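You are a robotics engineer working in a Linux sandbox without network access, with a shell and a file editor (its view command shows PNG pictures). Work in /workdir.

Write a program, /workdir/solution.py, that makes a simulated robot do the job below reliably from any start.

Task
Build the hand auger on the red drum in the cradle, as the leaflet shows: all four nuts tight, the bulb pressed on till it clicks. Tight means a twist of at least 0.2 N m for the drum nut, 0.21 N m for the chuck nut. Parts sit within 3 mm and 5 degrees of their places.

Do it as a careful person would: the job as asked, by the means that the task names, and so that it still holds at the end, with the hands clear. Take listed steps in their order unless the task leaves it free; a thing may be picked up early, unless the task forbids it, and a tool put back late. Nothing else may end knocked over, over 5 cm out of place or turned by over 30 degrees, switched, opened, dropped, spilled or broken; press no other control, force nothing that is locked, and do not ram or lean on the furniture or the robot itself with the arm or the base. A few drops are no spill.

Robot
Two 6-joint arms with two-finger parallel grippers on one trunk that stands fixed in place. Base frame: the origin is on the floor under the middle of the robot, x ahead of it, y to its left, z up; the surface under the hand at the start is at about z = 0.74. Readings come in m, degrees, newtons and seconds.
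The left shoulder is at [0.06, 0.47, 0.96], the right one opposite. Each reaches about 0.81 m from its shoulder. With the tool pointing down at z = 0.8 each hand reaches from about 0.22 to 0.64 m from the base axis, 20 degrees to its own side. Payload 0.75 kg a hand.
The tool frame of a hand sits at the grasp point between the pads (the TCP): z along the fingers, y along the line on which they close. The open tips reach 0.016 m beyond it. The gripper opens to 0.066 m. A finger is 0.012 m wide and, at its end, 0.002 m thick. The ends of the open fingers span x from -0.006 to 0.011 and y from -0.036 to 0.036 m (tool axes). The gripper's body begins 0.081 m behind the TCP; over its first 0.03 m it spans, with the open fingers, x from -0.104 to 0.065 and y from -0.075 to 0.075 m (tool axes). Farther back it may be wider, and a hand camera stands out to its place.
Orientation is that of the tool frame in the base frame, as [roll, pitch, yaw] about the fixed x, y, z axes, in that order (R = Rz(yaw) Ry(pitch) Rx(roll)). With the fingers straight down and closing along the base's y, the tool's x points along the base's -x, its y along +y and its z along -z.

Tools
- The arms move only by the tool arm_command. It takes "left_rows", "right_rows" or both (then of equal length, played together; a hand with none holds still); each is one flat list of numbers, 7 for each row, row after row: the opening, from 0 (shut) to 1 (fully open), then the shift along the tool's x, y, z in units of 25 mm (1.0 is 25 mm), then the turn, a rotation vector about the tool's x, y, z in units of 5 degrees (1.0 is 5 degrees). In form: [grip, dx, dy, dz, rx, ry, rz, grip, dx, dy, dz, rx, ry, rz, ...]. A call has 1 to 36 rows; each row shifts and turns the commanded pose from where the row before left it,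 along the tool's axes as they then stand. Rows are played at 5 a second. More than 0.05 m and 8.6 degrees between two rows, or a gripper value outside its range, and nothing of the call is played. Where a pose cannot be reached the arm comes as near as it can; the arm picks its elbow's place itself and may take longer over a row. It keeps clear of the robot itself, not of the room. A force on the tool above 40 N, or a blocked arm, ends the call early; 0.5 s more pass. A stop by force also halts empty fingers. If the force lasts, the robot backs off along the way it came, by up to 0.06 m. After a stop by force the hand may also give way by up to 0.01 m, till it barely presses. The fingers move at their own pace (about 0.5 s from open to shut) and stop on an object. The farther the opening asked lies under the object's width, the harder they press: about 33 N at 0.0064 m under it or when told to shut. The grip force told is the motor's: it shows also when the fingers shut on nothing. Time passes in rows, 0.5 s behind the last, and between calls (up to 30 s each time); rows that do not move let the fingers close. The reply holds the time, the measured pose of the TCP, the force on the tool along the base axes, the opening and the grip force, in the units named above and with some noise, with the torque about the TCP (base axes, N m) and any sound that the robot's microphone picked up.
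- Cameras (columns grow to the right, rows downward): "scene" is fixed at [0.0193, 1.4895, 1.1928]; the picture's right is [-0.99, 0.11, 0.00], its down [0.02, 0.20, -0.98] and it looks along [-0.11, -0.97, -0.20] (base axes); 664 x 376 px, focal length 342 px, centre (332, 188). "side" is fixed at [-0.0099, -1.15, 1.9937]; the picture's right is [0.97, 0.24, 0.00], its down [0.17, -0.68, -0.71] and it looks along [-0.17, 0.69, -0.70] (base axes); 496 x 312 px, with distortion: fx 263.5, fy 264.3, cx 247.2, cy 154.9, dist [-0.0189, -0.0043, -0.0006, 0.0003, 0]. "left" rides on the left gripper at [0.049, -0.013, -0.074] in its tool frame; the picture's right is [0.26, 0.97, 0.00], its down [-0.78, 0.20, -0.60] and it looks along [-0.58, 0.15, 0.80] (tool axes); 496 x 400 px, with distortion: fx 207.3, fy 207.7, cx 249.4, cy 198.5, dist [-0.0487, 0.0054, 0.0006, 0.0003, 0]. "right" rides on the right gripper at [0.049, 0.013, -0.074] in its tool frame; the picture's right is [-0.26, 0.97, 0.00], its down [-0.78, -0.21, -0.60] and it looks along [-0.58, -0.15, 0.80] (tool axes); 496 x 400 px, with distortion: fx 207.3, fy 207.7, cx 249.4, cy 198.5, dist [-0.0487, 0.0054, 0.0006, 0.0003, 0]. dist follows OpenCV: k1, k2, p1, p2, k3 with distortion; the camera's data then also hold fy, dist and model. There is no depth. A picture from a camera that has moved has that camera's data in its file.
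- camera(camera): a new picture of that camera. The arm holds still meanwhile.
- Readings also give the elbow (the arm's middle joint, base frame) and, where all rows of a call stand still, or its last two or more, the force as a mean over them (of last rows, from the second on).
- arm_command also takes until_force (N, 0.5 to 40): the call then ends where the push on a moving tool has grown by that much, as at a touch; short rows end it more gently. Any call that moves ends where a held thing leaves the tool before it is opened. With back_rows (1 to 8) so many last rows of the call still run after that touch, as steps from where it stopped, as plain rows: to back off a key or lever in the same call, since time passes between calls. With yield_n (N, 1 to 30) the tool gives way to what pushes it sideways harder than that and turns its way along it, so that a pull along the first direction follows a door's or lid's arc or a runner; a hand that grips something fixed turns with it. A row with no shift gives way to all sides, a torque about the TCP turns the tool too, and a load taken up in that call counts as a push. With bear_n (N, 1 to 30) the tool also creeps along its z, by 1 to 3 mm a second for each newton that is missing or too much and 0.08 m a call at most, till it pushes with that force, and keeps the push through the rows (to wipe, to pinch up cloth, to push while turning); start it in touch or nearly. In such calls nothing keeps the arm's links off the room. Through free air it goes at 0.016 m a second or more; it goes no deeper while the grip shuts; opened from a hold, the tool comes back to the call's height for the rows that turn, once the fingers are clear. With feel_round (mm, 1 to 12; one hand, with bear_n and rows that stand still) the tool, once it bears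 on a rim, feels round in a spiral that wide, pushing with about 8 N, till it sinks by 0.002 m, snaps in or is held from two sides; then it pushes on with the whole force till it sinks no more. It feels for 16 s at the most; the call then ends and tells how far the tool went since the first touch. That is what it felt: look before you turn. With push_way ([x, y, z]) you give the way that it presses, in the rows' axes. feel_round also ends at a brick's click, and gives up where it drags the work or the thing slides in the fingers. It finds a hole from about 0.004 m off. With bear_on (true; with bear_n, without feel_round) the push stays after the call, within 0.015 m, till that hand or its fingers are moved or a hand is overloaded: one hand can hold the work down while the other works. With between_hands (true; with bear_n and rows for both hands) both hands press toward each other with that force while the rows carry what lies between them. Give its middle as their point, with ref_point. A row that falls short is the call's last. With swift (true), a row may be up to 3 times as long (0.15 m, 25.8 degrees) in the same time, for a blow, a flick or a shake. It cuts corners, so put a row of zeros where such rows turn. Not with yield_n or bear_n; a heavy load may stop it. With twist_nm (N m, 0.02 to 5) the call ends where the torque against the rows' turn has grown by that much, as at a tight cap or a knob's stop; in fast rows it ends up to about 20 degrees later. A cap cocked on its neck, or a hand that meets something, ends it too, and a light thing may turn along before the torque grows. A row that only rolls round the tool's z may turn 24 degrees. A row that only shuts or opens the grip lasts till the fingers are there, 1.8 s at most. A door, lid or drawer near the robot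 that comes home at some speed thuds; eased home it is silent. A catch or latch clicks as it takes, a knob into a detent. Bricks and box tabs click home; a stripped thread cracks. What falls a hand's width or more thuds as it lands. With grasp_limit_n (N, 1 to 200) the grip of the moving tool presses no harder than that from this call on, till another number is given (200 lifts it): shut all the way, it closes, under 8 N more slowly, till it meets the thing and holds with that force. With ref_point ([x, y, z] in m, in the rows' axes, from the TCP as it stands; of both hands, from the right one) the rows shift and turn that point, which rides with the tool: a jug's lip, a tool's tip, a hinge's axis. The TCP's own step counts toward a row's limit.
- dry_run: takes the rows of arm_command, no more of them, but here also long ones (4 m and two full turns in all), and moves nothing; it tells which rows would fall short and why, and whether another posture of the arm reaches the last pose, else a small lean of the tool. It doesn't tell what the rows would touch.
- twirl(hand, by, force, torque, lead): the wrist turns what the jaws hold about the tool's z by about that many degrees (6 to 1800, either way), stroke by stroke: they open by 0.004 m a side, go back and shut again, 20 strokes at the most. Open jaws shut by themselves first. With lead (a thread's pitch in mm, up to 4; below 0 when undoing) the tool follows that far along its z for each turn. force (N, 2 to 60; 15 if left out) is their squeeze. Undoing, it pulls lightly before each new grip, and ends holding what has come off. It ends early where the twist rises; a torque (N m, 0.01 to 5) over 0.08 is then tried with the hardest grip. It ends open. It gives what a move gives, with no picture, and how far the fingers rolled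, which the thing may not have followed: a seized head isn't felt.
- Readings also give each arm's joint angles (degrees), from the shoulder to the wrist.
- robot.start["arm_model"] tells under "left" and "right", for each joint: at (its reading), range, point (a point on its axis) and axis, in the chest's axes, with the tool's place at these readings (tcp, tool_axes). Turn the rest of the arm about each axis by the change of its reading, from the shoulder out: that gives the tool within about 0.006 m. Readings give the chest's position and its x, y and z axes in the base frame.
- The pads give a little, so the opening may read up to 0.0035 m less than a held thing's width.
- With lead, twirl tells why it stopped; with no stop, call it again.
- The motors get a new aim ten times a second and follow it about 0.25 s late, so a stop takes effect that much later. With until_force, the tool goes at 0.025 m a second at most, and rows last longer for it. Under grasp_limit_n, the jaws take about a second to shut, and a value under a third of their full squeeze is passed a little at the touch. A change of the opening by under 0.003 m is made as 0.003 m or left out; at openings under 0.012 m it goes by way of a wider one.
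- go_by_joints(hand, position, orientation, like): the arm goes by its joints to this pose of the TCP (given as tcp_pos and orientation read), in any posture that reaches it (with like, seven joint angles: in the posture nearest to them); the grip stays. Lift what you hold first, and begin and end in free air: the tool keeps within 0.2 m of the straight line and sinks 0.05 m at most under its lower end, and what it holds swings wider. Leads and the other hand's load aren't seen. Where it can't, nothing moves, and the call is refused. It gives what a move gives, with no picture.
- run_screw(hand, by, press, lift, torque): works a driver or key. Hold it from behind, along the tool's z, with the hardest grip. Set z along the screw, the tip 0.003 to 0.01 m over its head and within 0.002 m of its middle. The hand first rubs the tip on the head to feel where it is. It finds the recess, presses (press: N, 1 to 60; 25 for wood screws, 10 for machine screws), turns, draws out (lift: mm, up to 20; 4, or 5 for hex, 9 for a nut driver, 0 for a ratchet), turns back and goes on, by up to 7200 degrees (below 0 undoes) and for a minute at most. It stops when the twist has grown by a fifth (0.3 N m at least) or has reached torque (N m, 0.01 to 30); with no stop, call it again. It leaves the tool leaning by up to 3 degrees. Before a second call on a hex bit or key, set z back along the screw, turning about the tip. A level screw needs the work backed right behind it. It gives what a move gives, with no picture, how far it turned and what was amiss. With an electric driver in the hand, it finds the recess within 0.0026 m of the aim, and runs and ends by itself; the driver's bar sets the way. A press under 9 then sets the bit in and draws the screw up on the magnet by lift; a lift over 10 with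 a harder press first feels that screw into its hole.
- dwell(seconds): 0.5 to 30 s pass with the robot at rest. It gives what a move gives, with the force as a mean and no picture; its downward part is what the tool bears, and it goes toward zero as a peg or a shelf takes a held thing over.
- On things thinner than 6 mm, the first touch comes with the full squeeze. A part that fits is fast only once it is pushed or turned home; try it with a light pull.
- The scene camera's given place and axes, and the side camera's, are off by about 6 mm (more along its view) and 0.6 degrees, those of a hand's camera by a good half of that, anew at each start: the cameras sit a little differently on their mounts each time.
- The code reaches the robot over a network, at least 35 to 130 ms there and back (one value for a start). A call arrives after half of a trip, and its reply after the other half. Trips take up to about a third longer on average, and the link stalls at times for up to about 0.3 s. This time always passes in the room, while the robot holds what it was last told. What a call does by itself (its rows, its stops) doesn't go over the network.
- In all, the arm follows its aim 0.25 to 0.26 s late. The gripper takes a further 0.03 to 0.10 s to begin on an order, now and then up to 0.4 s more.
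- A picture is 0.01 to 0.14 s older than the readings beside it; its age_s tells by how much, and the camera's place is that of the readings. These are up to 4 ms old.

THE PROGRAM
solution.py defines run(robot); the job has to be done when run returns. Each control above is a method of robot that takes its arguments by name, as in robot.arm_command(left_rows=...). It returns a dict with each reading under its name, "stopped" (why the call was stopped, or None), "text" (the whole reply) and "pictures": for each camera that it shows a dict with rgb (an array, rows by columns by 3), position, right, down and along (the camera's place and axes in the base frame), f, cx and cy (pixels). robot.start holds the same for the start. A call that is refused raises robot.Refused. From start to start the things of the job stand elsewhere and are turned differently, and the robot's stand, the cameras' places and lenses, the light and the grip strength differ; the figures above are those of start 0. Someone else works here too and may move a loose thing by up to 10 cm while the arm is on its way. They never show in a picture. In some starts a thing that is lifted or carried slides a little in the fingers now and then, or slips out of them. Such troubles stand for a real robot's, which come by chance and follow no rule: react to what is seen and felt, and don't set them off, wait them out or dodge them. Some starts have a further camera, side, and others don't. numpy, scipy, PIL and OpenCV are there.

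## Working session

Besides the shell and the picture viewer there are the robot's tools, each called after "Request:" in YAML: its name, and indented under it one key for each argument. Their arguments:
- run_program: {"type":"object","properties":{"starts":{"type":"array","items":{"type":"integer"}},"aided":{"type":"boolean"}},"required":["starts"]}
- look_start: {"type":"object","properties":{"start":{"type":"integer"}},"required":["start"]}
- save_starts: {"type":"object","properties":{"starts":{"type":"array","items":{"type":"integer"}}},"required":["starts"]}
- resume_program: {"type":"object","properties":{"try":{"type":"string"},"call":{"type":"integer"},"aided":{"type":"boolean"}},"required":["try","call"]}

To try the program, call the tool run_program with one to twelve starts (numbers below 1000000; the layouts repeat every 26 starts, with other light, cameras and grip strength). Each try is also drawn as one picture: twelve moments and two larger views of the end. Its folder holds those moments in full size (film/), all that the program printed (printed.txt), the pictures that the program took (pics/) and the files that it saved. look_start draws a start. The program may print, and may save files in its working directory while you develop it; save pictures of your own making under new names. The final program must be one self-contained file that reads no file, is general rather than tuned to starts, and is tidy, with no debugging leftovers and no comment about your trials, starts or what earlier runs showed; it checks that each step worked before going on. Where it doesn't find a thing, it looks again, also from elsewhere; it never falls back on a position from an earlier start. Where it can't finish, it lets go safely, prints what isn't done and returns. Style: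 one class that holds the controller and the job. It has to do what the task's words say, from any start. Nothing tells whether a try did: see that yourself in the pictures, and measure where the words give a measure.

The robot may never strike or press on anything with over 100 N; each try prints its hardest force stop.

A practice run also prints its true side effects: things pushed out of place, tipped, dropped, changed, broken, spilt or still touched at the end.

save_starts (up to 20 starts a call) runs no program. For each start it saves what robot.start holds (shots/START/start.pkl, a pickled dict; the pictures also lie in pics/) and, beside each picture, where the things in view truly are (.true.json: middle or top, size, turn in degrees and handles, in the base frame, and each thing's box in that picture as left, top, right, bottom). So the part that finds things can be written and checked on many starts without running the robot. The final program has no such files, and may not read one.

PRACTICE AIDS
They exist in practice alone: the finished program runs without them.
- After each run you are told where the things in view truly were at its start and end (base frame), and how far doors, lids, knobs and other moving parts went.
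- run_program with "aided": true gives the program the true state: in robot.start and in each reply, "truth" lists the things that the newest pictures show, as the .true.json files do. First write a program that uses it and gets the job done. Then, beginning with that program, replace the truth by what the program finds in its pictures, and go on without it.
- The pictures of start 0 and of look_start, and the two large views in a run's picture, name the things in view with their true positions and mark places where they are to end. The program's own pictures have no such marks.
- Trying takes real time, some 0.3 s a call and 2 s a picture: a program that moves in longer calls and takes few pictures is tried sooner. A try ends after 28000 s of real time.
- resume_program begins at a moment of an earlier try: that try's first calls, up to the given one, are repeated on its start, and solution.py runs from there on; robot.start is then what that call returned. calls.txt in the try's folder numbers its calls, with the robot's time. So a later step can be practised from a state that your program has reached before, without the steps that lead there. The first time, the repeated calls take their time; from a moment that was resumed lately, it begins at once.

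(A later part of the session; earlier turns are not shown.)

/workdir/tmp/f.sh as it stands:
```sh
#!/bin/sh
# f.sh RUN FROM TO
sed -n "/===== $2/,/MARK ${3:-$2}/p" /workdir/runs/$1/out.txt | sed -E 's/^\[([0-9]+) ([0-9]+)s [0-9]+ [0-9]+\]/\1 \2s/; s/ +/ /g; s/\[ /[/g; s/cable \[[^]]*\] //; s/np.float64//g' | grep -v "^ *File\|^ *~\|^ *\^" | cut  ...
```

Request:
run_program:
  starts: [104,105,106,107,108,109,110,111,113,115,116,119]
  aided: true

```text
start 104: the program ran to its end; ended at 2247 s after 1018 calls; force stops 0; side effects: none; picture: runs/054_start104/film.png
truly, at the start (base frame, m): cable coil middle [0.625, 0.358, 0.838], turned -96.0 degrees; drum cover middle [0.421, 0.311, 0.804], turned -60.0 degrees; thrust ring middle [0.614, 0.204, 0.744], turned 58.0 degrees; pistol grip middle [0.591, -0.093, 0.763], turned 2.0 degrees; cable collet middle [0.393, 0.027, 0.747], turned 149.0 degrees; drum nut middle [0.321, -0.046, 0.747], turned -125.0 degrees; drum nut middle [0.661, -0.163, 0.747], turned 102.0 degrees; drum nut middle [0.53, -0.211, 0.747], turned -40.0 degrees; chuck nut middle [0.319, -0.193, 0.758], turned 10.0 degrees; auger bulb middle [0.412, -0.236, 0.763], turned 11.0 degrees; auger parts board middle [0.4, -0.115, 0.749], turned -90.0 degrees; thick washer middle [0.407, -0.319, 0.758], turned -90.0 degrees; auger drum middle [0.538, 0.1, 0.787], turned -90.0 degrees; short sleeve middle [0.467, -0.319, 0.762], turned -90.0 degrees; thick washer middle [0.407, -0.373, 0.758], turned -90.0 degrees; short sleeve middle [0.467, -0.373, 0.762], turned -90.0 degrees
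truly, at the end (base frame, m): cable coil middle [0.525, 0.099, 0.882], turned -120.0 degrees; drum cover middle [0.518, 0.088, 0.866], turned 148.0 degrees; thrust ring middle [0.525, 0.099, 0.862], turned 112.0 degrees; pistol grip middle [0.506, 0.055, 0.889], turned -112.0 degrees; drum nut middle [0.481, 0.029, 0.814], turned 69.0 degrees; drum nut middle [0.608, 0.097, 0.814], turned -70.0 degrees; drum nut middle [0.486, 0.172, 0.814], turned 123.0 degrees; chuck nut middle [0.524, 0.099, 0.932], turned -17.0 degrees; auger bulb middle [0.525, 0.099, 0.993], turned -105.0 degrees; thumb nut middle [0.407, -0.481, 0.756], turned -90.0 degrees; thumb nut middle [0.407, -0.427, 0.756], turned -90.0 degrees; thick washer middle [0.407, -0.373, 0.758], turned -90.0 degrees; long sleeve middle [0.467, -0.481, 0.766], turned -90.0 degrees; long sleeve middle [0.467, -0.427, 0.766], turned -90.0 degrees; sleeve board middle [0.435, -0.4, 0.751], turned -90.0 degrees; thick washer middle [0.407, -0.319, 0.758], turned -90.0 degrees
steps done 19

start 105: the program ran to its end; ended at 2661 s after 1224 calls; force stops 0; side effects: none; picture: runs/054_start105/film.png
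truly, at the start (base frame, m): cable coil middle [0.616, 0.353, 0.838], turned 90.0 degrees; drum cover middle [0.421, 0.361, 0.804], turned -60.0 degrees; thrust ring middle [0.462, -0.199, 0.744], turned 82.0 degrees; pistol grip middle [0.592, -0.063, 0.763], turned 100.0 degrees; cable collet middle [0.543, -0.157, 0.747], turned -8.0 degrees; drum nut middle [0.648, 0.072, 0.747], turned -8.0 degrees; drum nut middle [0.391, -0.172, 0.747], turned 112.0 degrees; drum nut middle [0.336, -0.197, 0.747], turned 145.0 degrees; chuck nut middle [0.406, 0.197, 0.758], turned -29.0 degrees; auger bulb middle [0.396, 0.095, 0.763], turned -136.0 degrees; auger parts board middle [0.4, -0.065, 0.749], turned -90.0 degrees; auger drum middle [0.538, 0.15, 0.787], turned -90.0 degrees; thick washer middle [0.407, -0.269, 0.758], turned -90.0 degrees; short sleeve middle [0.467, -0.269, 0.762], turned -90.0 degrees; thick washer middle [0.407, -0.323, 0.758], turned -90.0 degrees; short sleeve middle [0.467, -0.323, 0.762], turned -90.0 degrees
truly, at the end (base frame, m): cable coil middle [0.526, 0.15, 0.882], turned 64.0 degrees; drum cover middle [0.519, 0.16, 0.866], turned 28.0 degrees; thrust ring middle [0.525, 0.15, 0.862], turned 85.0 degrees; pistol grip middle [0.508, 0.105, 0.889], turned -111.0 degrees; drum nut middle [0.486, 0.222, 0.814], turned -158.0 degrees; drum nut middle [0.481, 0.079, 0.814], turned -119.0 degrees; drum nut middle [0.608, 0.147, 0.814], turned 103.0 degrees; chuck nut middle [0.525, 0.149, 0.932], turned -173.0 degrees; auger bulb middle [0.526, 0.15, 0.993], turned 123.0 degrees; thumb nut middle [0.407, -0.431, 0.756], turned -90.0 degrees; thumb nut middle [0.407, -0.377, 0.756], turned -90.0 degrees; long sleeve middle [0.467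, -0.431, 0.766], turned -90.0 degrees; long sleeve middle [0.467, -0.377, 0.766], turned -90.0 degrees; thick washer middle [0.407, -0.323, 0.758], turned -90.0 degrees; sleeve board middle [0.435, -0.35, 0.751], turned -90.0 degrees; short sleeve middle [0.467, -0.323, 0.762], turned -90.0 degrees
steps done 19

start 106: the program ran to its end; ended at 1642 s after 679 calls; force stops 0; side effects: none; picture: runs/054_start106/film.png
truly, at the start (base frame, m): cable coil middle [0.64, 0.359, 0.838], turned 94.0 degrees; drum cover middle [0.421, 0.311, 0.804], turned -60.0 degrees; thrust ring middle [0.393, 0.12, 0.744], turned 162.0 degrees; pistol grip middle [0.537, -0.121, 0.763], turned -138.0 degrees; cable collet middle [0.356, 0.019, 0.747], turned 40.0 degrees; drum nut middle [0.405, 0.004, 0.747], turned 44.0 degrees; drum nut middle [0.402, 0.059, 0.747], turned -34.0 degrees; drum nut middle [0.457, -0.246, 0.747], turned 138.0 degrees; chuck nut middle [0.544, -0.257, 0.758], turned 112.0 degrees; auger bulb middle [0.361, -0.251, 0.763], turned -30.0 degrees; auger parts board middle [0.4, -0.115, 0.749], turned -90.0 degrees; auger drum middle [0.538, 0.1, 0.787], turned -90.0 degrees; thick washer middle [0.407, -0.319, 0.758], turned -90.0 degrees; short sleeve middle [0.467, -0.319, 0.762], turned -90.0 degrees; thick washer middle [0.407, -0.373, 0.758], turned -90.0 degrees; short sleeve middle [0.467, -0.373, 0.762], turned -90.0 degrees
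truly, at the end (base frame, m): cable coil middle [0.525, 0.1, 0.882], turned 67.0 degrees; drum cover middle [0.519, 0.111, 0.866], turned 28.0 degrees; thrust ring middle [0.525, 0.1, 0.862], turned 55.0 degrees; pistol grip middle [0.542, -0.125, 0.763], turned -136.0 degrees; drum nut middle [0.608, 0.097, 0.814], turned -78.0 degrees; drum nut middle [0.486, 0.172, 0.814], turned 125.0 degrees; drum nut middle [0.481, 0.029, 0.814], turned 3.0 degrees; chuck nut middle [0.544, -0.257, 0.758], turned 112.0 degrees; auger bulb middle [0.361, -0.251, 0.763], turned -30.0 degrees; thumb nut middle [0.407, -0.481, 0.756], turned -90.0 degrees; thumb nut middle [0.407, -0.427, 0.756], turned -90.0 degrees; thick washer middle [0.407, -0.373, 0.758], turned -90.0 degrees; long sleeve middle [0.467, -0.481, 0.766], turned -90.0 degrees; long sleeve middle [0.467, -0.427, 0.766], turned -90.0 degrees; sleeve board middle [0.435, -0.4, 0.751], turned -90.0 degrees; thick washer middle [0.407, -0.319, 0.758], turned -90.0 degrees
steps done 12

start 107: the program ran to its end; ended at 2104 s after 989 calls; force stops 0; side effects: none; picture: runs/054_start107/film.png
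truly, at the start (base frame, m): cable coil middle [0.584, 0.179, 0.838], turned -95.0 degrees; drum cover middle [0.349, 0.229, 0.804], turned -7.0 degrees; thrust ring middle [0.615, -0.079, 0.744], turned -98.0 degrees; pistol grip middle [0.594, -0.179, 0.763], turned -11.0 degrees; cable collet middle [0.341, -0.048, 0.747], turned -5.0 degrees; drum nut middle [0.337, 0.066, 0.747], turned -15.0 degrees; drum nut middle [0.353, -0.2, 0.757], turned -98.0 degrees; drum nut middle [0.468, -0.32, 0.747], turned 159.0 degrees; chuck nut middle [0.485, -0.237, 0.758], turned 8.0 degrees; auger bulb middle [0.485, -0.149, 0.763], turned 144.0 degrees; auger drum middle [0.487, 0.0, 0.787], turned -90.0 degrees; auger parts board middle [0.328, -0.241, 0.749], turned -97.0 degrees; thick washer middle [0.357, -0.419, 0.758], turned -90.0 degrees; short sleeve middle [0.417, -0.419, 0.762], turned -90.0 degrees; thick washer middle [0.357, -0.473, 0.758], turned -90.0 degrees
truly, at the end (base frame, m): cable coil middle [0.475, -0.001, 0.882], turned -140.0 degrees; drum cover middle [0.468, -0.012, 0.866], turned 149.0 degrees; thrust ring middle [0.475, -0.001, 0.862], turned -97.0 degrees; pistol grip middle [0.457, -0.045, 0.889], turned -113.0 degrees; drum nut middle [0.558, -0.003, 0.814], turned -168.0 degrees; drum nut middle [0.436, 0.073, 0.814], turned -13.0 degrees; chuck nut middle [0.475, -0.001, 0.932], turned -155.0 degrees; auger bulb middle [0.475, -0.001, 0.993], turned 51.0 degrees; thick washer middle [0.357, -0.473, 0.758], turned -90.0 degrees; thick washer middle [0.357, -0.419, 0.758], turned -90.0 degrees; thumb nut middle [0.357, -0.527, 0.756], turned -90.0 degrees; short sleeve middle [0.417, -0.473, 0.762], turned -90.0 degrees; long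 sleeve middle [0.417, -0.527, 0.766], turned -90.0 degrees; short sleeve middle [0.417, -0.419, 0.762], turned -90.0 degrees; thumb nut middle [0.357, -0.581, 0.756], turned -90.0 degrees; sleeve board middle [0.385, -0.5, 0.751], turned -90.0 degrees
truly, parts that move: light switch rocker turns from -7 (shut) to 7 (open) degrees: 7 at the start, 7 to 7 on the way, 7 at the end
steps done 19

start 108: the program ran to its end; ended at 2044 s after 872 calls; force stops 0; side effects: none; picture: runs/054_start108/film.png
truly, at the start (base frame, m): cable coil middle [0.582, 0.264, 0.838], turned 87.0 degrees; drum cover middle [0.404, 0.321, 0.804], turned -8.0 degrees; thrust ring middle [0.604, 0.096, 0.744], turned -152.0 degrees; pistol grip middle [0.603, -0.148, 0.763], turned -153.0 degrees; cable collet middle [0.36, 0.114, 0.747], turned -37.0 degrees; drum nut middle [0.396, 0.063, 0.747], turned 136.0 degrees; drum nut middle [0.333, -0.176, 0.749], turned -163.0 degrees; drum nut middle [0.313, -0.113, 0.747], turned 128.0 degrees; chuck nut middle [0.306, -0.043, 0.758], turned 109.0 degrees; auger bulb middle [0.501, -0.148, 0.763], turned -137.0 degrees; auger parts board middle [0.4, -0.115, 0.749], turned -90.0 degrees; thick washer middle [0.407, -0.319, 0.758], turned -90.0 degrees; short sleeve middle [0.467, -0.319, 0.762], turned -90.0 degrees; auger drum middle [0.538, 0.1, 0.787], turned -90.0 degrees; thick washer middle [0.407, -0.373, 0.758], turned -90.0 degrees; short sleeve middle [0.467, -0.373, 0.762], turned -90.0 degrees
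truly, at the end (base frame, m): cable coil middle [0.525, 0.099, 0.882], turned 64.0 degrees; drum cover middle [0.518, 0.089, 0.866], turned 148.0 degrees; thrust ring middle [0.604, 0.096, 0.744], turned -152.0 degrees; pistol grip middle [0.603, -0.148, 0.763], turned -153.0 degrees; cable collet middle [0.36, 0.114, 0.747], turned -37.0 degrees; drum nut middle [0.608, 0.097, 0.814], turned -23.0 degrees; drum nut middle [0.481, 0.029, 0.814], turned -48.0 degrees; drum nut middle [0.486, 0.173, 0.814], turned 127.0 degrees; chuck nut middle [0.306, -0.043, 0.758], turned 109.0 degrees; auger bulb middle [0.501, -0.148, 0.763], turned -137.0 degrees; thumb nut middle [0.407, -0.481, 0.756], turned -90.0 degrees; thumb nut middle [0.407, -0.427, 0.756], turned -90.0 degrees; thick washer middle [0.407, -0.373, 0.758], turned -90.0 degrees; long sleeve middle [0.467, -0.481, 0.766], turned -90.0 degrees; long sleeve middle [0.467, -0.427, 0.766], turned -90.0 degrees; sleeve board middle [0.435, -0.4, 0.751], turned -90.0 degrees
steps done 11

start 109: the program ran to its end; ended at 2109 s after 945 calls; force stops 0; side effects: none; picture: runs/054_start109/film.png
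truly, at the start (base frame, m): cable coil middle [0.53, 0.357, 0.838], turned 170.0 degrees; drum cover middle [0.33, 0.414, 0.804], turned 60.0 degrees; thrust ring middle [0.499, 0.016, 0.744], turned -148.0 degrees; pistol grip middle [0.571, 0.176, 0.763], turned 104.0 degrees; cable collet middle [0.297, 0.001, 0.747], turned 1.0 degrees; drum nut middle [0.278, 0.218, 0.747], turned 85.0 degrees; drum nut middle [0.312, 0.096, 0.747], turned -128.0 degrees; drum nut middle [0.286, -0.141, 0.747], turned 150.0 degrees; chuck nut middle [0.499, -0.169, 0.758], turned 169.0 degrees; auger bulb middle [0.384, 0.022, 0.772], turned 163.0 degrees; auger drum middle [0.438, 0.15, 0.787], turned -90.0 degrees; auger parts board middle [0.388, -0.06, 0.749], turned -94.0 degrees; thick washer middle [0.307, -0.269, 0.758], turned -90.0 degrees; short sleeve middle [0.367, -0.269, 0.762], turned -90.0 degrees; thick washer middle [0.307, -0.323, 0.758], turned -90.0 degrees; short sleeve middle [0.367, -0.323, 0.762], turned -90.0 degrees
truly, at the end (base frame, m): cable coil middle [0.425, 0.15, 0.882], turned 131.0 degrees; drum cover middle [0.438, 0.149, 0.866], turned -92.0 degrees; thrust ring middle [0.426, 0.149, 0.862], turned 179.0 degrees; pistol grip middle [0.405, 0.106, 0.889], turned -116.0 degrees; drum nut middle [0.508, 0.147, 0.814], turned -148.0 degrees; drum nut middle [0.386, 0.222, 0.814], turned 6.0 degrees; drum nut middle [0.381, 0.079, 0.814], turned -91.0 degrees; chuck nut middle [0.426, 0.149, 0.932], turned 40.0 degrees; auger bulb middle [0.425, 0.15, 0.993], turned 100.0 degrees; long sleeve middle [0.367, -0.431, 0.766], turned -90.0 degrees; thumb nut middle [0.307, -0.431, 0.756], turned -90.0 degrees; long sleeve middle [0.367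, -0.377, 0.766], turned -90.0 degrees; thumb nut middle [0.307, -0.377, 0.756], turned -90.0 degrees; thick washer middle [0.307, -0.323, 0.758], turned -90.0 degrees; short sleeve middle [0.367, -0.323, 0.762], turned -90.0 degrees; sleeve board middle [0.335, -0.35, 0.751], turned -90.0 degrees
truly, parts that move: light switch rocker turns from -7 (shut) to 7 (open) degrees: 7 at the start, 7 to 7 on the way, 7 at the end
steps done 19

start 110: the program ran to its end; ended at 1943 s after 857 calls; force stops 0; side effects: none; picture: runs/054_start110/film.png
truly, at the start (base frame, m): cable coil middle [0.581, 0.463, 0.838], turned 112.0 degrees; drum cover middle [0.371, 0.411, 0.804], turned -60.0 degrees; thrust ring middle [0.62, 0.252, 0.744], turned 119.0 degrees; pistol grip middle [0.553, -0.077, 0.763], turned -94.0 degrees; cable collet middle [0.288, 0.107, 0.747], turned -163.0 degrees; drum nut middle [0.303, 0.19, 0.747], turned -123.0 degrees; drum nut middle [0.363, 0.156, 0.747], turned -84.0 degrees; chuck nut middle [0.393, -0.144, 0.758], turned -160.0 degrees; auger bulb middle [0.48, 0.053, 0.763], turned 84.0 degrees; auger parts board middle [0.35, -0.015, 0.749], turned -90.0 degrees; thick washer middle [0.357, -0.219, 0.758], turned -90.0 degrees; auger drum middle [0.487, 0.2, 0.787], turned -90.0 degrees; thick washer middle [0.357, -0.273, 0.758], turned -90.0 degrees; short sleeve middle [0.417, -0.273, 0.762], turned -90.0 degrees; sleeve board middle [0.385, -0.3, 0.751], turned -90.0 degrees; thumb nut middle [0.357, -0.327, 0.756], turned -90.0 degrees
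truly, at the end (base frame, m): cable coil middle [0.476, 0.199, 0.882], turned 79.0 degrees; drum cover middle [0.469, 0.189, 0.866], turned 148.0 degrees; thrust ring middle [0.476, 0.2, 0.862], turned 157.0 degrees; pistol grip middle [0.459, 0.155, 0.889], turned -110.0 degrees; drum nut middle [0.431, 0.129, 0.814], turned -61.0 degrees; drum nut middle [0.558, 0.197, 0.814], turned 0.0 degrees; drum nut middle [0.436, 0.273, 0.814], turned 67.0 degrees; chuck nut middle [0.476, 0.2, 0.932], turned 179.0 degrees; auger bulb middle [0.476, 0.199, 0.993], turned 116.0 degrees; thumb nut middle [0.357, -0.381, 0.756], turned -90.0 degrees; long sleeve middle [0.417, -0.381, 0.766], turned -90.0 degrees; thumb nut middle [0.357, -0.327, 0.756], turned -90.0 degrees; long sleeve middle [0.417, -0.327, 0.766], turned -90.0 degrees; cooling fan middle [0.305, -0.65, 0.746], turned -90.0 degrees; thick washer middle [0.357, -0.273, 0.758], turned -90.0 degrees; sleeve board middle [0.385, -0.3, 0.751], turned -90.0 degrees
truly, parts that move: light switch rocker turns from -7 (shut) to 7 (open) degrees: 7 at the start, 7 to 7 on the way, 7 at the end
steps done 19

start 111: the program ran to its end; ended at 2228 s after 1015 calls; force stops 0; side effects: none; picture: runs/054_start111/film.png
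truly, at the start (base frame, m): cable coil middle [0.584, 0.302, 0.838], turned -114.0 degrees; drum cover middle [0.369, 0.315, 0.804], turned -64.0 degrees; thrust ring middle [0.627, 0.086, 0.744], turned -46.0 degrees; pistol grip middle [0.565, -0.082, 0.763], turned 92.0 degrees; cable collet middle [0.361, 0.058, 0.747], turned -170.0 degrees; drum nut middle [0.308, 0.137, 0.747], turned -114.0 degrees; drum nut middle [0.656, -0.111, 0.747], turned -77.0 degrees; drum nut middle [0.465, -0.066, 0.747], turned -10.0 degrees; chuck nut middle [0.312, -0.055, 0.767], turned 33.0 degrees; auger bulb middle [0.345, 0.005, 0.763], turned 177.0 degrees; auger parts board middle [0.348, -0.129, 0.749], turned -91.0 degrees; auger drum middle [0.488, 0.1, 0.787], turned -90.0 degrees; thick washer middle [0.357, -0.319, 0.758], turned -90.0 degrees; short sleeve middle [0.417, -0.319, 0.762], turned -90.0 degrees; thick washer middle [0.357, -0.373, 0.758], turned -90.0 degrees; short sleeve middle [0.417, -0.373, 0.762], turned -90.0 degrees
truly, at the end (base frame, m): cable coil middle [0.476, 0.099, 0.882], turned -143.0 degrees; drum cover middle [0.469, 0.111, 0.866], turned 29.0 degrees; thrust ring middle [0.476, 0.1, 0.862], turned 53.0 degrees; pistol grip middle [0.457, 0.055, 0.889], turned -112.0 degrees; drum nut middle [0.435, 0.172, 0.814], turned 23.0 degrees; drum nut middle [0.432, 0.029, 0.814], turned -84.0 degrees; drum nut middle [0.558, 0.098, 0.814], turned -131.0 degrees; chuck nut middle [0.475, 0.1, 0.933], turned 135.0 degrees; auger bulb middle [0.476, 0.099, 0.993], turned 100.0 degrees; thumb nut middle [0.357, -0.481, 0.756], turned -90.0 degrees; thumb nut middle [0.357, -0.427, 0.756], turned -90.0 degrees; long sleeve middle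 [0.417, -0.481, 0.766], turned -90.0 degrees; long sleeve middle [0.417, -0.427, 0.766], turned -90.0 degrees; thick washer middle [0.357, -0.373, 0.758], turned -90.0 degrees; sleeve board middle [0.385, -0.4, 0.751], turned -90.0 degrees; short sleeve middle [0.417, -0.373, 0.762], turned -90.0 degrees
steps done 19

start 113: the program ran to its end; ended at 2052 s after 938 calls; force stops 0; side effects: none; picture: runs/054_start113/film.png
truly, at the start (base frame, m): cable coil middle [0.573, 0.381, 0.838], turned -103.0 degrees; drum cover middle [0.363, 0.387, 0.804], turned -102.0 degrees; thrust ring middle [0.503, 0.257, 0.744], turned 124.0 degrees; pistol grip middle [0.551, -0.072, 0.763], turned -146.0 degrees; cable collet middle [0.312, 0.201, 0.747], turned -32.0 degrees; drum nut middle [0.307, 0.138, 0.747], turned -27.0 degrees; drum nut middle [0.299, -0.044, 0.756], turned 102.0 degrees; drum nut middle [0.458, 0.04, 0.747], turned -178.0 degrees; chuck nut middle [0.325, 0.063, 0.758], turned 92.0 degrees; auger bulb middle [0.276, 0.085, 0.763], turned -133.0 degrees; auger parts board middle [0.349, -0.094, 0.749], turned -85.0 degrees; auger drum middle [0.488, 0.15, 0.787], turned -90.0 degrees; thick washer middle [0.357, -0.269, 0.758], turned -90.0 degrees; thick washer middle [0.357, -0.323, 0.758], turned -90.0 degrees; short sleeve middle [0.417, -0.323, 0.762], turned -90.0 degrees
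truly, at the end (base frame, m): cable coil middle [0.477, 0.149, 0.882], turned -130.0 degrees; drum cover middle [0.47, 0.161, 0.866], turned 28.0 degrees; thrust ring middle [0.476, 0.15, 0.862], turned -48.0 degrees; pistol grip middle [0.457, 0.106, 0.889], turned -113.0 degrees; drum nut middle [0.436, 0.222, 0.814], turned 80.0 degrees; drum nut middle [0.431, 0.079, 0.814], turned -164.0 degrees; drum nut middle [0.558, 0.147, 0.814], turned 5.0 degrees; chuck nut middle [0.476, 0.15, 0.932], turned -80.0 degrees; auger bulb middle [0.477, 0.149, 0.993], turned 110.0 degrees; thumb nut middle [0.357, -0.431, 0.756], turned -90.0 degrees; long sleeve middle [0.417, -0.431, 0.766], turned -90.0 degrees; thumb nut middle [0.357, -0.377, 0.756], turned -90.0 degrees; long sleeve middle [0.417, -0.377, 0.766], turned -90.0 degrees; thick washer middle [0.357, -0.323, 0.758], turned -90.0 degrees; sleeve board middle [0.385, -0.35, 0.751], turned -90.0 degrees; short sleeve middle [0.417, -0.323, 0.762], turned -90.0 degrees
truly, parts that move: light switch rocker turns from -7 (shut) to 7 (open) degrees: 7 at the start, 7 to 7 on the way, 7 at the end
steps done 19

start 115: the program ran to its end; ended at 2180 s after 955 calls; force stops 0; side effects: none; picture: runs/054_start115/film.png
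truly, at the start (base frame, m): cable coil middle [0.557, 0.374, 0.838], turned -92.0 degrees; drum cover middle [0.359, 0.418, 0.804], turned -60.0 degrees; thrust ring middle [0.616, 0.114, 0.744], turned 66.0 degrees; pistol grip middle [0.552, -0.105, 0.763], turned 88.0 degrees; cable collet middle [0.603, 0.21, 0.747], turned 106.0 degrees; drum nut middle [0.377, 0.153, 0.747], turned 179.0 degrees; drum nut middle [0.285, -0.121, 0.747], turned 164.0 degrees; drum nut middle [0.459, -0.041, 0.747], turned 156.0 degrees; chuck nut middle [0.299, 0.184, 0.758], turned 14.0 degrees; auger bulb middle [0.503, 0.05, 0.763], turned -28.0 degrees; auger parts board middle [0.35, -0.015, 0.749], turned -90.0 degrees; auger drum middle [0.487, 0.2, 0.787], turned -90.0 degrees; thick washer middle [0.357, -0.219, 0.758], turned -90.0 degrees; thick washer middle [0.357, -0.273, 0.758], turned -90.0 degrees; short sleeve middle [0.417, -0.273, 0.762], turned -90.0 degrees; sleeve board middle [0.385, -0.3, 0.751], turned -90.0 degrees
truly, at the end (base frame, m): cable coil middle [0.474, 0.2, 0.882], turned -113.0 degrees; drum cover middle [0.469, 0.189, 0.866], turned 149.0 degrees; thrust ring middle [0.475, 0.2, 0.862], turned 6.0 degrees; pistol grip middle [0.457, 0.156, 0.889], turned -113.0 degrees; drum nut middle [0.436, 0.273, 0.814], turned -18.0 degrees; drum nut middle [0.558, 0.197, 0.814], turned 0.0 degrees; drum nut middle [0.431, 0.129, 0.814], turned -104.0 degrees; chuck nut middle [0.476, 0.2, 0.932], turned -164.0 degrees; auger bulb middle [0.474, 0.2, 0.993], turned -25.0 degrees; thumb nut middle [0.357, -0.381, 0.756], turned -90.0 degrees; long sleeve middle [0.417, -0.381, 0.766], turned -90.0 degrees; thumb nut middle [0.357, -0.327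, 0.756], turned -90.0 degrees; long sleeve middle [0.417, -0.327, 0.766], turned -90.0 degrees; cooling fan middle [0.305, -0.65, 0.746], turned -90.0 degrees; thick washer middle [0.357, -0.273, 0.758], turned -90.0 degrees; sleeve board middle [0.385, -0.3, 0.751], turned -90.0 degrees
steps done 19

start 116: the program ran to its end; ended at 2169 s after 1022 calls; force stops 0; side effects: none; picture: runs/054_start116/film.png
truly, at the start (base frame, m): cable coil middle [0.57, 0.31, 0.838], turned 49.0 degrees; drum cover middle [0.381, 0.344, 0.804], turned -93.0 degrees; thrust ring middle [0.468, -0.025, 0.744], turned -67.0 degrees; pistol grip middle [0.619, 0.134, 0.763], turned -77.0 degrees; cable collet middle [0.462, -0.123, 0.747], turned -168.0 degrees; drum nut middle [0.346, 0.125, 0.747], turned -135.0 degrees; drum nut middle [0.293, -0.23, 0.747], turned 56.0 degrees; drum nut middle [0.468, -0.025, 0.752], turned -11.0 degrees; chuck nut middle [0.311, -0.077, 0.767], turned 76.0 degrees; auger bulb middle [0.285, 0.129, 0.763], turned 101.0 degrees; auger parts board middle [0.35, -0.115, 0.749], turned -90.0 degrees; auger drum middle [0.488, 0.1, 0.787], turned -90.0 degrees; thick washer middle [0.357, -0.319, 0.758], turned -90.0 degrees; short sleeve middle [0.417, -0.319, 0.762], turned -90.0 degrees; thick washer middle [0.357, -0.373, 0.758], turned -90.0 degrees; short sleeve middle [0.417, -0.373, 0.762], turned -90.0 degrees
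truly, at the end (base frame, m): cable coil middle [0.475, 0.1, 0.882], turned 25.0 degrees; drum cover middle [0.469, 0.089, 0.866], turned 149.0 degrees; thrust ring middle [0.476, 0.1, 0.862], turned -143.0 degrees; pistol grip middle [0.458, 0.056, 0.889], turned -112.0 degrees; drum nut middle [0.435, 0.172, 0.814], turned 174.0 degrees; drum nut middle [0.558, 0.097, 0.814], turned 7.0 degrees; drum nut middle [0.432, 0.029, 0.814], turned -54.0 degrees; chuck nut middle [0.476, 0.1, 0.932], turned 18.0 degrees; auger bulb middle [0.475, 0.1, 0.993], turned -30.0 degrees; thumb nut middle [0.357, -0.481, 0.756], turned -90.0 degrees; thumb nut middle [0.357, -0.427, 0.756], turned -90.0 degrees; long sleeve middle [0.417, -0.481, 0.766], turned -90.0 degrees; long sleeve middle [0.417, -0.427, 0.766], turned -90.0 degrees; thick washer middle [0.357, -0.373, 0.758], turned -90.0 degrees; sleeve board middle [0.385, -0.4, 0.751], turned -90.0 degrees; short sleeve middle [0.417, -0.373, 0.762], turned -90.0 degrees
steps done 19

start 119: the program ran to its end; ended at 2073 s after 967 calls; force stops 0; side effects: none; picture: runs/054_start119/film.png
truly, at the start (base frame, m): cable coil middle [0.575, 0.281, 0.838], turned -178.0 degrees; drum cover middle [0.356, 0.376, 0.804], turned -110.0 degrees; thrust ring middle [0.534, -0.085, 0.744], turned 137.0 degrees; pistol grip middle [0.699, -0.129, 0.763], turned -123.0 degrees; cable collet middle [0.562, -0.208, 0.747], turned 60.0 degrees; drum nut middle [0.374, 0.076, 0.747], turned 154.0 degrees; drum nut middle [0.528, -0.021, 0.747], turned -12.0 degrees; drum nut middle [0.325, 0.105, 0.747], turned 7.0 degrees; chuck nut middle [0.366, 0.164, 0.758], turned 101.0 degrees;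 auger bulb middle [0.613, 0.062, 0.763], turned 119.0 degrees; auger parts board middle [0.35, -0.115, 0.749], turned -90.0 degrees; auger drum middle [0.487, 0.1, 0.787], turned -90.0 degrees; thick washer middle [0.357, -0.319, 0.758], turned -90.0 degrees; short sleeve middle [0.417, -0.319, 0.762], turned -90.0 degrees; thick washer middle [0.357, -0.373, 0.758], turned -90.0 degrees; short sleeve middle [0.417, -0.373, 0.762], turned -90.0 degrees
truly, at the end (base frame, m): cable coil middle [0.474, 0.099, 0.882], turned 160.0 degrees; drum cover middle [0.47, 0.11, 0.866], turned 28.0 degrees; thrust ring middle [0.476, 0.1, 0.862], turned 77.0 degrees; pistol grip middle [0.455, 0.056, 0.889], turned -116.0 degrees; drum nut middle [0.558, 0.097, 0.814], turned -30.0 degrees; drum nut middle [0.435, 0.173, 0.814], turned -101.0 degrees; drum nut middle [0.431, 0.029, 0.814], turned -43.0 degrees; chuck nut middle [0.475, 0.099, 0.932], turned -33.0 degrees; auger bulb middle [0.474, 0.099, 0.993], turned 123.0 degrees; thumb nut middle [0.357, -0.481, 0.756], turned -90.0 degrees; thumb nut middle [0.357, -0.427, 0.756], turned -90.0 degrees; long sleeve middle [0.417, -0.481, 0.766], turned -90.0 degrees; long sleeve middle [0.417, -0.427, 0.766], turned -90.0 degrees; thick washer middle [0.357, -0.373, 0.758], turned -90.0 degrees; sleeve board middle [0.385, -0.4, 0.751], turned -90.0 degrees; short sleeve middle [0.417, -0.373, 0.762], turned -90.0 degrees
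truly, parts that move: light switch rocker turns from -7 (shut) to 7 (open) degrees: 7 at the start, 7 to 7 on the way, 7 at the end
steps done 19
```

```bash
cd /workdir; for r in runs/054_*; do echo $r; grep -h "TROUBLE\|Stopped\|Error\|stopped\|recover [a-z]" $r/out.txt | cut -c1-220; done; python tmp/nuts.py $(cd runs; ls -d 054_*) | cut -c1-150
```

```text
runs/054_start104
  [446] stopped: stopped in row 2 (left hand): the held thing left the tool; the commanded pose is now the measured o
runs/054_start105
[94 232s 567 87] recover the nut could not be picked up [None, None]
[149 332s 700 104] recover the nut could not be picked up [None, None]
[1147 2505s 4467 229] TROUBLE the bulb does not go on ['press_bulb', 'set_bulb', 'dock']
runs/054_start106
[620 1520s 2649 159] TROUBLE the grip sits badly in the fingers ['slide_on', 'present', 'fetch', 'set_down', 'bring', 'bring']
[643 1572s 2710 172] TROUBLE the grip sits badly in the fingers ['slide_on', 'present', 'fetch', 'set_down', 'bring', 'bring']
[669 1624s 2774 181] TROUBLE the grip sits badly in the fingers ['slide_on', 'present', 'fetch', 'set_down', 'bring', 'bring']
Stopped: the grip sits badly in the fingers. Not done: put the pistol grip on; point the pistol grip as in the leaflet; put the collet on; put the chuck nut on; tighten the chuck nut; press the bulb on; check how the pis
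runs/054_start107
runs/054_start108
[709 1677s 3046 309] TROUBLE the ring is not to be seen ['slide_on', 'present', 'fetch', 'find', 'find']
[789 1843s 3247 374] TROUBLE the ring is not to be seen ['slide_on', 'present', 'fetch', 'find', 'find']
[869 2008s 3477 452] TROUBLE the ring is not to be seen ['slide_on', 'present', 'fetch', 'find', 'find']
Stopped: the ring is not to be seen. Not done: put the thrust ring on; put the pistol grip on; point the pistol grip as in the leaflet; put the collet on; put the chuck nut on; tighten the chuck nut; press the bulb on; c
runs/054_start109
runs/054_start110
runs/054_start111
  [433] stopped: stopped in row 2 (left hand): the held thing left the tool; the commanded pose is now the measured o
  [656] stopped: stopped in row 1 (left hand): the held thing left the tool; the commanded pose is now the measured o
[656 1543s 2509 156] TROUBLE the grip slipped out of the fingers ['slide_on', 'present', 'fetch', 'pick', 'put_back', 'set_down', 'bring', 'bring', 'travel', 'follow', 'drive', 'play']
runs/054_start113
runs/054_start115
runs/054_start116
runs/054_start119
054 104 0 G27 deep  left 16 [ -4. -25.] lean -29 z 814 D -4 -23 n 4 med 0.22 max 0.38 open 24.0 24.0 23.6 23.6
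054 104 1 G27 deep  left 25 [-44. -71.] lean 0 z 814 D -9 -29 n 4 med 0.23 max 0.37 open 23.6 23.8 23.6 23.6
054 104 2 G27 deep  right 25 [68. 41.] lean 0 z 814 D -6 -31 n 4 med 0.21 max 0.31 open 23.6 23.8 23.8 23.8
054 105 0 G23 deep  left 16 [ -7. -34.] lean -29 z 814 D -3 -22 n 3 med 0.29 max 0.44 open 24.1 24.1 24.2
054 105 1 G23 deep  left 25 [-55. -82.] lean 0 z 814 D -5 -27 n 4 med 0.20 max 0.30 open 23.8 23.9 23.8 23.8
054 105 2 G23 deep  left 0 [ -88. -115.] lean 0 z 814 D -9 -25 n 3 med 0.23 max 0.31 open 23.6 23.5 23.5
054 106 0 G34 deep  left 16 [ -4. -25.] lean -29 z 814 D -12 -23 n 4 med 0.31 max 0.52 open 23.8 23.0 23.8 22.1
054 106 1 G34 deep  left 25 [-53. -80.] lean 0 z 814 D -5 -35 n 4 med 0.33 max 0.48 open 23.6 23.6 23.6 23.8
054 106 2 G34 deep  right 25 [68. 41.] lean 0 z 814 D -9 -35 n 4 med 0.31 max 0.43 open 23.6 23.6 23.4 23.6
054 107 0 G29 deep  right 16 [22. 4.] lean 29 z 814 D -10 -14 n 5 med 0.34 max 0.59 open 25.4 27.1 27.1 24.4 25.7
054 107 1 G29 deep  left 25 [-38. -65.] lean 0 z 814 D -9 -28 n 4 med 0.21 max 0.31 open 23.8 23.8 23.8 23.4
054 107 2 G29 deep  right 25 [65. 38.] lean 0 z 814 D -11 -28 n 4 med 0.20 max 0.29 open 23.4 23.4 23.4 23.8
054 108 0 G34 deep  left 16 [ -4. -22.] lean -29 z 814 D -11 -34 n 5 med 0.17 max 0.50 open 23.9 23.9 24.8 23.6 22.9
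054 108 1 G34 deep  left 25 [-35. -62.] lean 0 z 814 D -7 -33 n 4 med 0.28 max 0.38 open 23.6 23.2 23.2 23.2
054 108 2 G34 deep  right 25 [67. 40.] lean 0 z 814 D -12 -35 n 4 med 0.25 max 0.46 open 23.2 23.6 23.6 23.2
054 109 0 G29 deep  left 0 [33. 6.] lean 0 z 814 D -9 -29 n 3 med 0.32 max 0.41 open 23.8 23.6 23.8
054 109 1 G29 deep  left 25 [-65. -92.] lean 0 z 814 D -4 -28 n 4 med 0.27 max 0.53 open 23.6 23.4 23.6 23.6
054 109 2 G29 deep  right 25 [78. 51.] lean 0 z 814 D -7 -33 n 4 med 0.22 max 0.28 open 23.4 23.4 23.6 23.6
054 110 0 G34 deep  left 0 [31. 4.] lean 0 z 814 D -6 -32 n 3 med 0.29 max 0.44 open 23.2 23.6 23.6
054 110 1 G34 deep  left 25 [-61. -88.] lean 0 z 814 D -9 -32 n 4 med 0.35 max 0.49 open 23.6 23.6 23.6 23.6
054 110 2 G34 deep  left 0 [ -88. -115.] lean 0 z 814 D -6 -35 n 3 med 0.30 max 0.39 open 23.6 23.2 23.2
054 111 0 G29 deep  left 0 [ 11. -16.] lean -21 z 814 D -4 -25 n 4 med 0.27 max 0.36 open 24.7 24.8 24.8 24.1
054 111 1 G29 deep  left 25 [-63. -90.] lean 0 z 814 D -5 -26 n 4 med 0.26 max 0.32 open 23.7 23.9 23.8 23.9
054 111 2 G29 deep  right 25 [68. 41.] lean 0 z 814 D -7 -25 n 4 med 0.21 max 0.30 open 23.7 23.7 23.7 23.7
054 113 0 G34 deep  left 0 [33. 6.] lean 0 z 814 D -5 -31 n 3 med 0.30 max 0.44 open 23.4 23.5 23.5
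054 113 1 G34 deep  left 25 [-61. -88.] lean 0 z 814 D -11 -31 n 4 med 0.29 max 0.41 open 23.7 23.7 23.7 23.7
054 113 2 G34 deep  left 0 [ -85. -112.] lean 0 z 814 D -8 -33 n 3 med 0.33 max 0.41 open 23.5 23.5 23.7
054 115 0 G33 deep  left 0 [35. 8.] lean 0 z 814 D -92 -115 n 3 med 0.40 max 0.41 open 23.5 23.5 23.5
054 115 1 G33 deep  left 25 [-57. -84.] lean 0 z 814 D -9 -31 n 4 med 0.32 max 0.50 open 23.8 23.8 23.8 23.2
054 115 2 G33 deep  left 0 [ -87. -114.] lean 0 z 814 D -12 -30 n 3 med 0.27 max 0.39 open 23.5 23.5 23.5
054 116 0 G28 deep  left 0 [ 15. -12.] lean -21 z 814 D -10 -27 n 3 med 0.29 max 0.32 open 24.9 24.9 24.9
054 116 1 G28 deep  left 25 [-59. -86.] lean 0 z 814 D -11 -26 n 4 med 0.24 max 0.31 open 23.4 23.7 23.7 23.7
054 116 2 G28 deep  right 25 [71. 44.] lean 0 z 814 D -14 -27 n 4 med 0.20 max 0.29 open 23.7 23.4 23.7 23.7
054 119 0 G34 deep  left 0 [ 14. -13.] lean -21 z 814 D -6 -30 n 3 med 0.38 max 0.38 open 24.4 24.4 24.1
054 119 1 G34 deep  left 25 [-57. -84.] lean 0 z 814 D -14 -34 n 4 med 0.25 max 0.44 open 23.5 23.5 23.5 23.5
054 119 2 G34 deep  right 25 [74. 47.] lean 0 z 814 D -12 -36 n 4 med 0.25 max 0.45 open 23.3 23.5 23.3 23.5
```

```bash
cd /workdir; sh tmp/f.sh 054_start106 12 13 220 | head -70; echo; sh tmp/f.sh 054_start108 11 12 220 | head -40; for s in 109 119; do grep -A40 "===== 13" runs/054_start$s/out.txt | grep -B100 "MARK 13" | cut -c1-200;  grep -A40 "===== 18" runs/054_start$s/out.txt | cut -c1-200; done
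```

```text
607 1485s ===== 12slide_on grip
612 1499s find grip moved [-5. -2. 3.] 0.68 e[-6. -2. 3.]
612 1499s plan grip [566. -91. 743.] right cost 5.31 hold 0 tilt 30 az 17 ('via', array([340., 100., 740.]), array([0., 0., 1.]))
614 1513s confirm True [4.1 2.5 -2.4] [0.71] e[-2. 0. 1.]
616 1515s confirm True [0.2 -0. -0.2] [0.74 0.64] e[-2. 0. 1.]
620 1520s grasp 1.9 0.73 open 0.038 32.4 lean [0.5 0.7] e[-1. 2. 1.] yaw -139 -140.0
620 1520s TROUBLE the grip sits badly in the fingers ['slide_on', 'present', 'fetch', 'set_down', 'bring', 'bring']
620 1520s recover [None, 'grip']
622 1522s grasp 0.3 0.76 open 0.038 33.4 lean [0.1 0.5] e[-1. 3. 2.] yaw -138 -138.0
622 1522s bring az 19 q [41. 49. 66. -19. 37. 32.] turned 0
627 1531s lower [0.6 0. 0.9] -> [-1.4 -0.7 -6.5] foot z -62.9 F [-11.6, -9.5, 9.6]
635 1549s find grip moved [-3. -2. 2.] 0.69 e[-5. -0. 3.]
635 1549s plan grip [568. -90. 743.] right cost 5.3 hold 0 tilt 30 az 18 ('via', array([340., 100., 740.]), array([0., 0., 1.]))
637 1565s confirm True [3.1 1.4 -1.5] [0.76] e[-2. 1. 1.]
639 1567s confirm True [1.2 0.5 -0.6] [0.81 0.61] e[-1. 1. 1.]
643 1572s grasp 1.6 0.74 open 0.038 32.9 lean [0.1 0.6] e[-1. 2. 2.] yaw -138 -138.0
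643 1572s TROUBLE the grip sits badly in the fingers ['slide_on', 'present', 'fetch', 'set_down', 'bring', 'bring']
643 1572s recover [None, 'grip']
645 1574s grasp 0.2 0.75 open 0.038 32.6 lean [0. 0.4] e[-0. 2. 3.] yaw -137 -136.0
645 1574s bring az 20 q [41. 49. 66. -19. 36. 31.] turned 0
650 1584s lower [0. -0.3 0.9] -> [-1.9 -1. -7.1] foot z -62.6 F [-10.2, -9.0, 10.3]
658 1602s find grip moved [-2. -4. 3.] 0.68 e[-6. -2. 4.]
658 1602s plan grip [569. -92. 744.] right cost 5.3 hold 0 tilt 30 az 18 ('via', array([340., 100., 740.]), array([0., 0., 1.]))
660 1613s confirm True [4.1 2.6 -2.5] [0.75] e[-2. 1. 1.]
662 1615s confirm True [0.2 -0.2 -0.1] [0.77 0.65] e[-2. 1. 1.]
669 1624s grasp 2.2 0.75 open 0.038 33.0 lean [0.2 1.4] e[-0. 2. 1.] yaw -139 -138.0
669 1624s TROUBLE the grip sits badly in the fingers ['slide_on', 'present', 'fetch', 'set_down', 'bring', 'bring']
Stopped: the grip sits badly in the fingers. Not done: put the pistol grip on; point the pistol grip as in the leaflet; put the collet on; put the chuck nut on; tighten the chuck nut; press the bulb on; check how the pis
669 1624s recover [None, 'grip']
671 1625s grasp 0.1 0.75 open 0.038 32.9 lean [-0.1 0.6] e[-0. 2. 4.] yaw -137 -136.0
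671 1625s bring az 21 q [40. 49. 65. -18. 37. 29.] turned 0
675 1634s lower [0.3 -0.2 0.2] -> [-2.1 0.4 -6.6] foot z -62.7 F [-8.1, -6.2, 9.0]
679 1642s end MB 515

631 1536s ===== 11slide_on ring
657 1571s locate 12 ring 0.39 NONE | grip 0.71 e[2. -5. 2.] | collet 0.79 e[5. -3. -2.] | chuck 0.64 e[4. -2. 0.] | bulb 0.85 e[3. -4. 2.]
683 1619s locate 24 ring 0.42 e[150. -258. 2.] | grip 0.73 e[1. -5. 1.] | collet 0.75 e[5. -3. -1.] | chuck 0.72 e[4. -3. -0.] | bulb 0.84 e[3. -5. 1.]
709 1677s locate 36 ring 0.38 NONE | grip 0.69 e[5. -5. -2.] | collet 0.75 e[6. -4. -1.] | chuck 0.73 e[4. -3. -1.] | bulb 0.83 e[3. -5. 1.]
709 1677s TROUBLE the ring is not to be seen ['slide_on', 'present', 'fetch', 'find', 'find']
709 1677s recover [None, None]
737 1742s locate 12 ring 0.34 NONE | grip 0.72 e[2. -4. 2.] | collet 0.79 e[5. -3. -1.] | chuck 0.67 e[5. -2. 0.] | bulb 0.86 e[3. -4. 2.]
763 1788s locate 24 ring 0.32 NONE | grip 0.74 e[2. -5. 1.] | collet 0.78 e[5. -3. 1.] | chuck 0.74 e[5. -3. -1.] | bulb 0.88 e[2. -4. 2.]
789 1843s locate 36 ring 0.29 NONE | grip 0.69 e[4. -5. -2.] | collet 0.80 e[5. -3. 0.] | chuck 0.77 e[5. -3. -1.] | bulb 0.87 e[2. -4. 2.]
789 1843s TROUBLE the ring is not to be seen ['slide_on', 'present', 'fetch', 'find', 'find']
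789 1843s recover [None, None]
817 1902s locate 12 ring 0.41 e[150. -259. 2.] | grip 0.73 e[1. -5. 1.] | collet 0.80 e[5. -3. -2.] | chuck 0.65 e[4. -2. 1.] | bulb 0.82 e[5. -5. 2.]
843 1948s locate 24 ring 0.41 e[116. 126. 3.] | grip 0.74 e[1. -5. 1.] | collet 0.77 e[5. -4. -0.] | chuck 0.72 e[5. -2. -1.] | bulb 0.88 e[2. -4. 2.]
869 2008s locate 36 ring 0.39 NONE | grip 0.68 e[4. -5. -1.] | collet 0.76 e[5. -4. -0.] | chuck 0.73 e[5. -3. -1.] | bulb 0.87 e[2. -4. 2.]
869 2008s TROUBLE the ring is not to be seen ['slide_on', 'present', 'fetch', 'find', 'find']
Stopped: the ring is not to be seen. Not done: put the thrust ring on; put the pistol grip on; point the pistol grip as in the leaflet; put the collet on; put the chuck nut on; tighten the chuck nut; press the bulb on; c
869 2008s recover [None, None]
872 2044s end MB 543
[662 1560s 2573 140] ===== 13swing_handle grip
[664 1562s 2575 141]   inspect [-0.3  0.3  1.3] [-0.1  0.3 -1.2] cable [0.1 0.1] [0.73 0.47 0.83] seat 63.8 -111.07 ([0.409, 0.105, 0.889], -111.0, 2)
[664 1562s 2575 141] MARK 13
[939 2094s 3578 170] ===== 18swing_handle grip
[942 2103s 3587 171]   inspect [-0.   0.   0.9] [-0.2  0.2 -1.8] cable [-0. -0.] [0.7  0.5  0.56] seat 63.3 -111.69 ([0.405, 0.106, 0.889], -116.0, 2)
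[942 2103s 3587 171] MARK 18
The auger is built.
[942 2103s 3587 171] recover  [None, None]
[945 2109s 3594 171] end MB 521
[676 1550s 2595 149] ===== 13swing_handle grip
[678 1552s 2598 149]   inspect [-0.1 -0.6  1.2] [ 0.2  0.1 -1.7] cable [-0.3 -0.4] [0.82 0.64 0.82] seat 63.4 -110.18 ([0.458, 0.055, 0.889], -112.0, 2)
[678 1552s 2598 149] MARK 13
[961 2058s 3513 176] ===== 18swing_handle grip
[964 2066s 3522 176]   inspect [ 0.1 -0.8  0.9] [ 0.   0.1 -1.9] cable [-0. -0.] [0.73 0.43 0.87] seat 63.0 -112.34 ([0.455, 0.056, 0.889], -116.0, 2)
[964 2066s 3522 176] MARK 18
The auger is built.
[964 2066s 3522 176] recover  [None, None]
[967 2073s 3527 176] end MB 455
```

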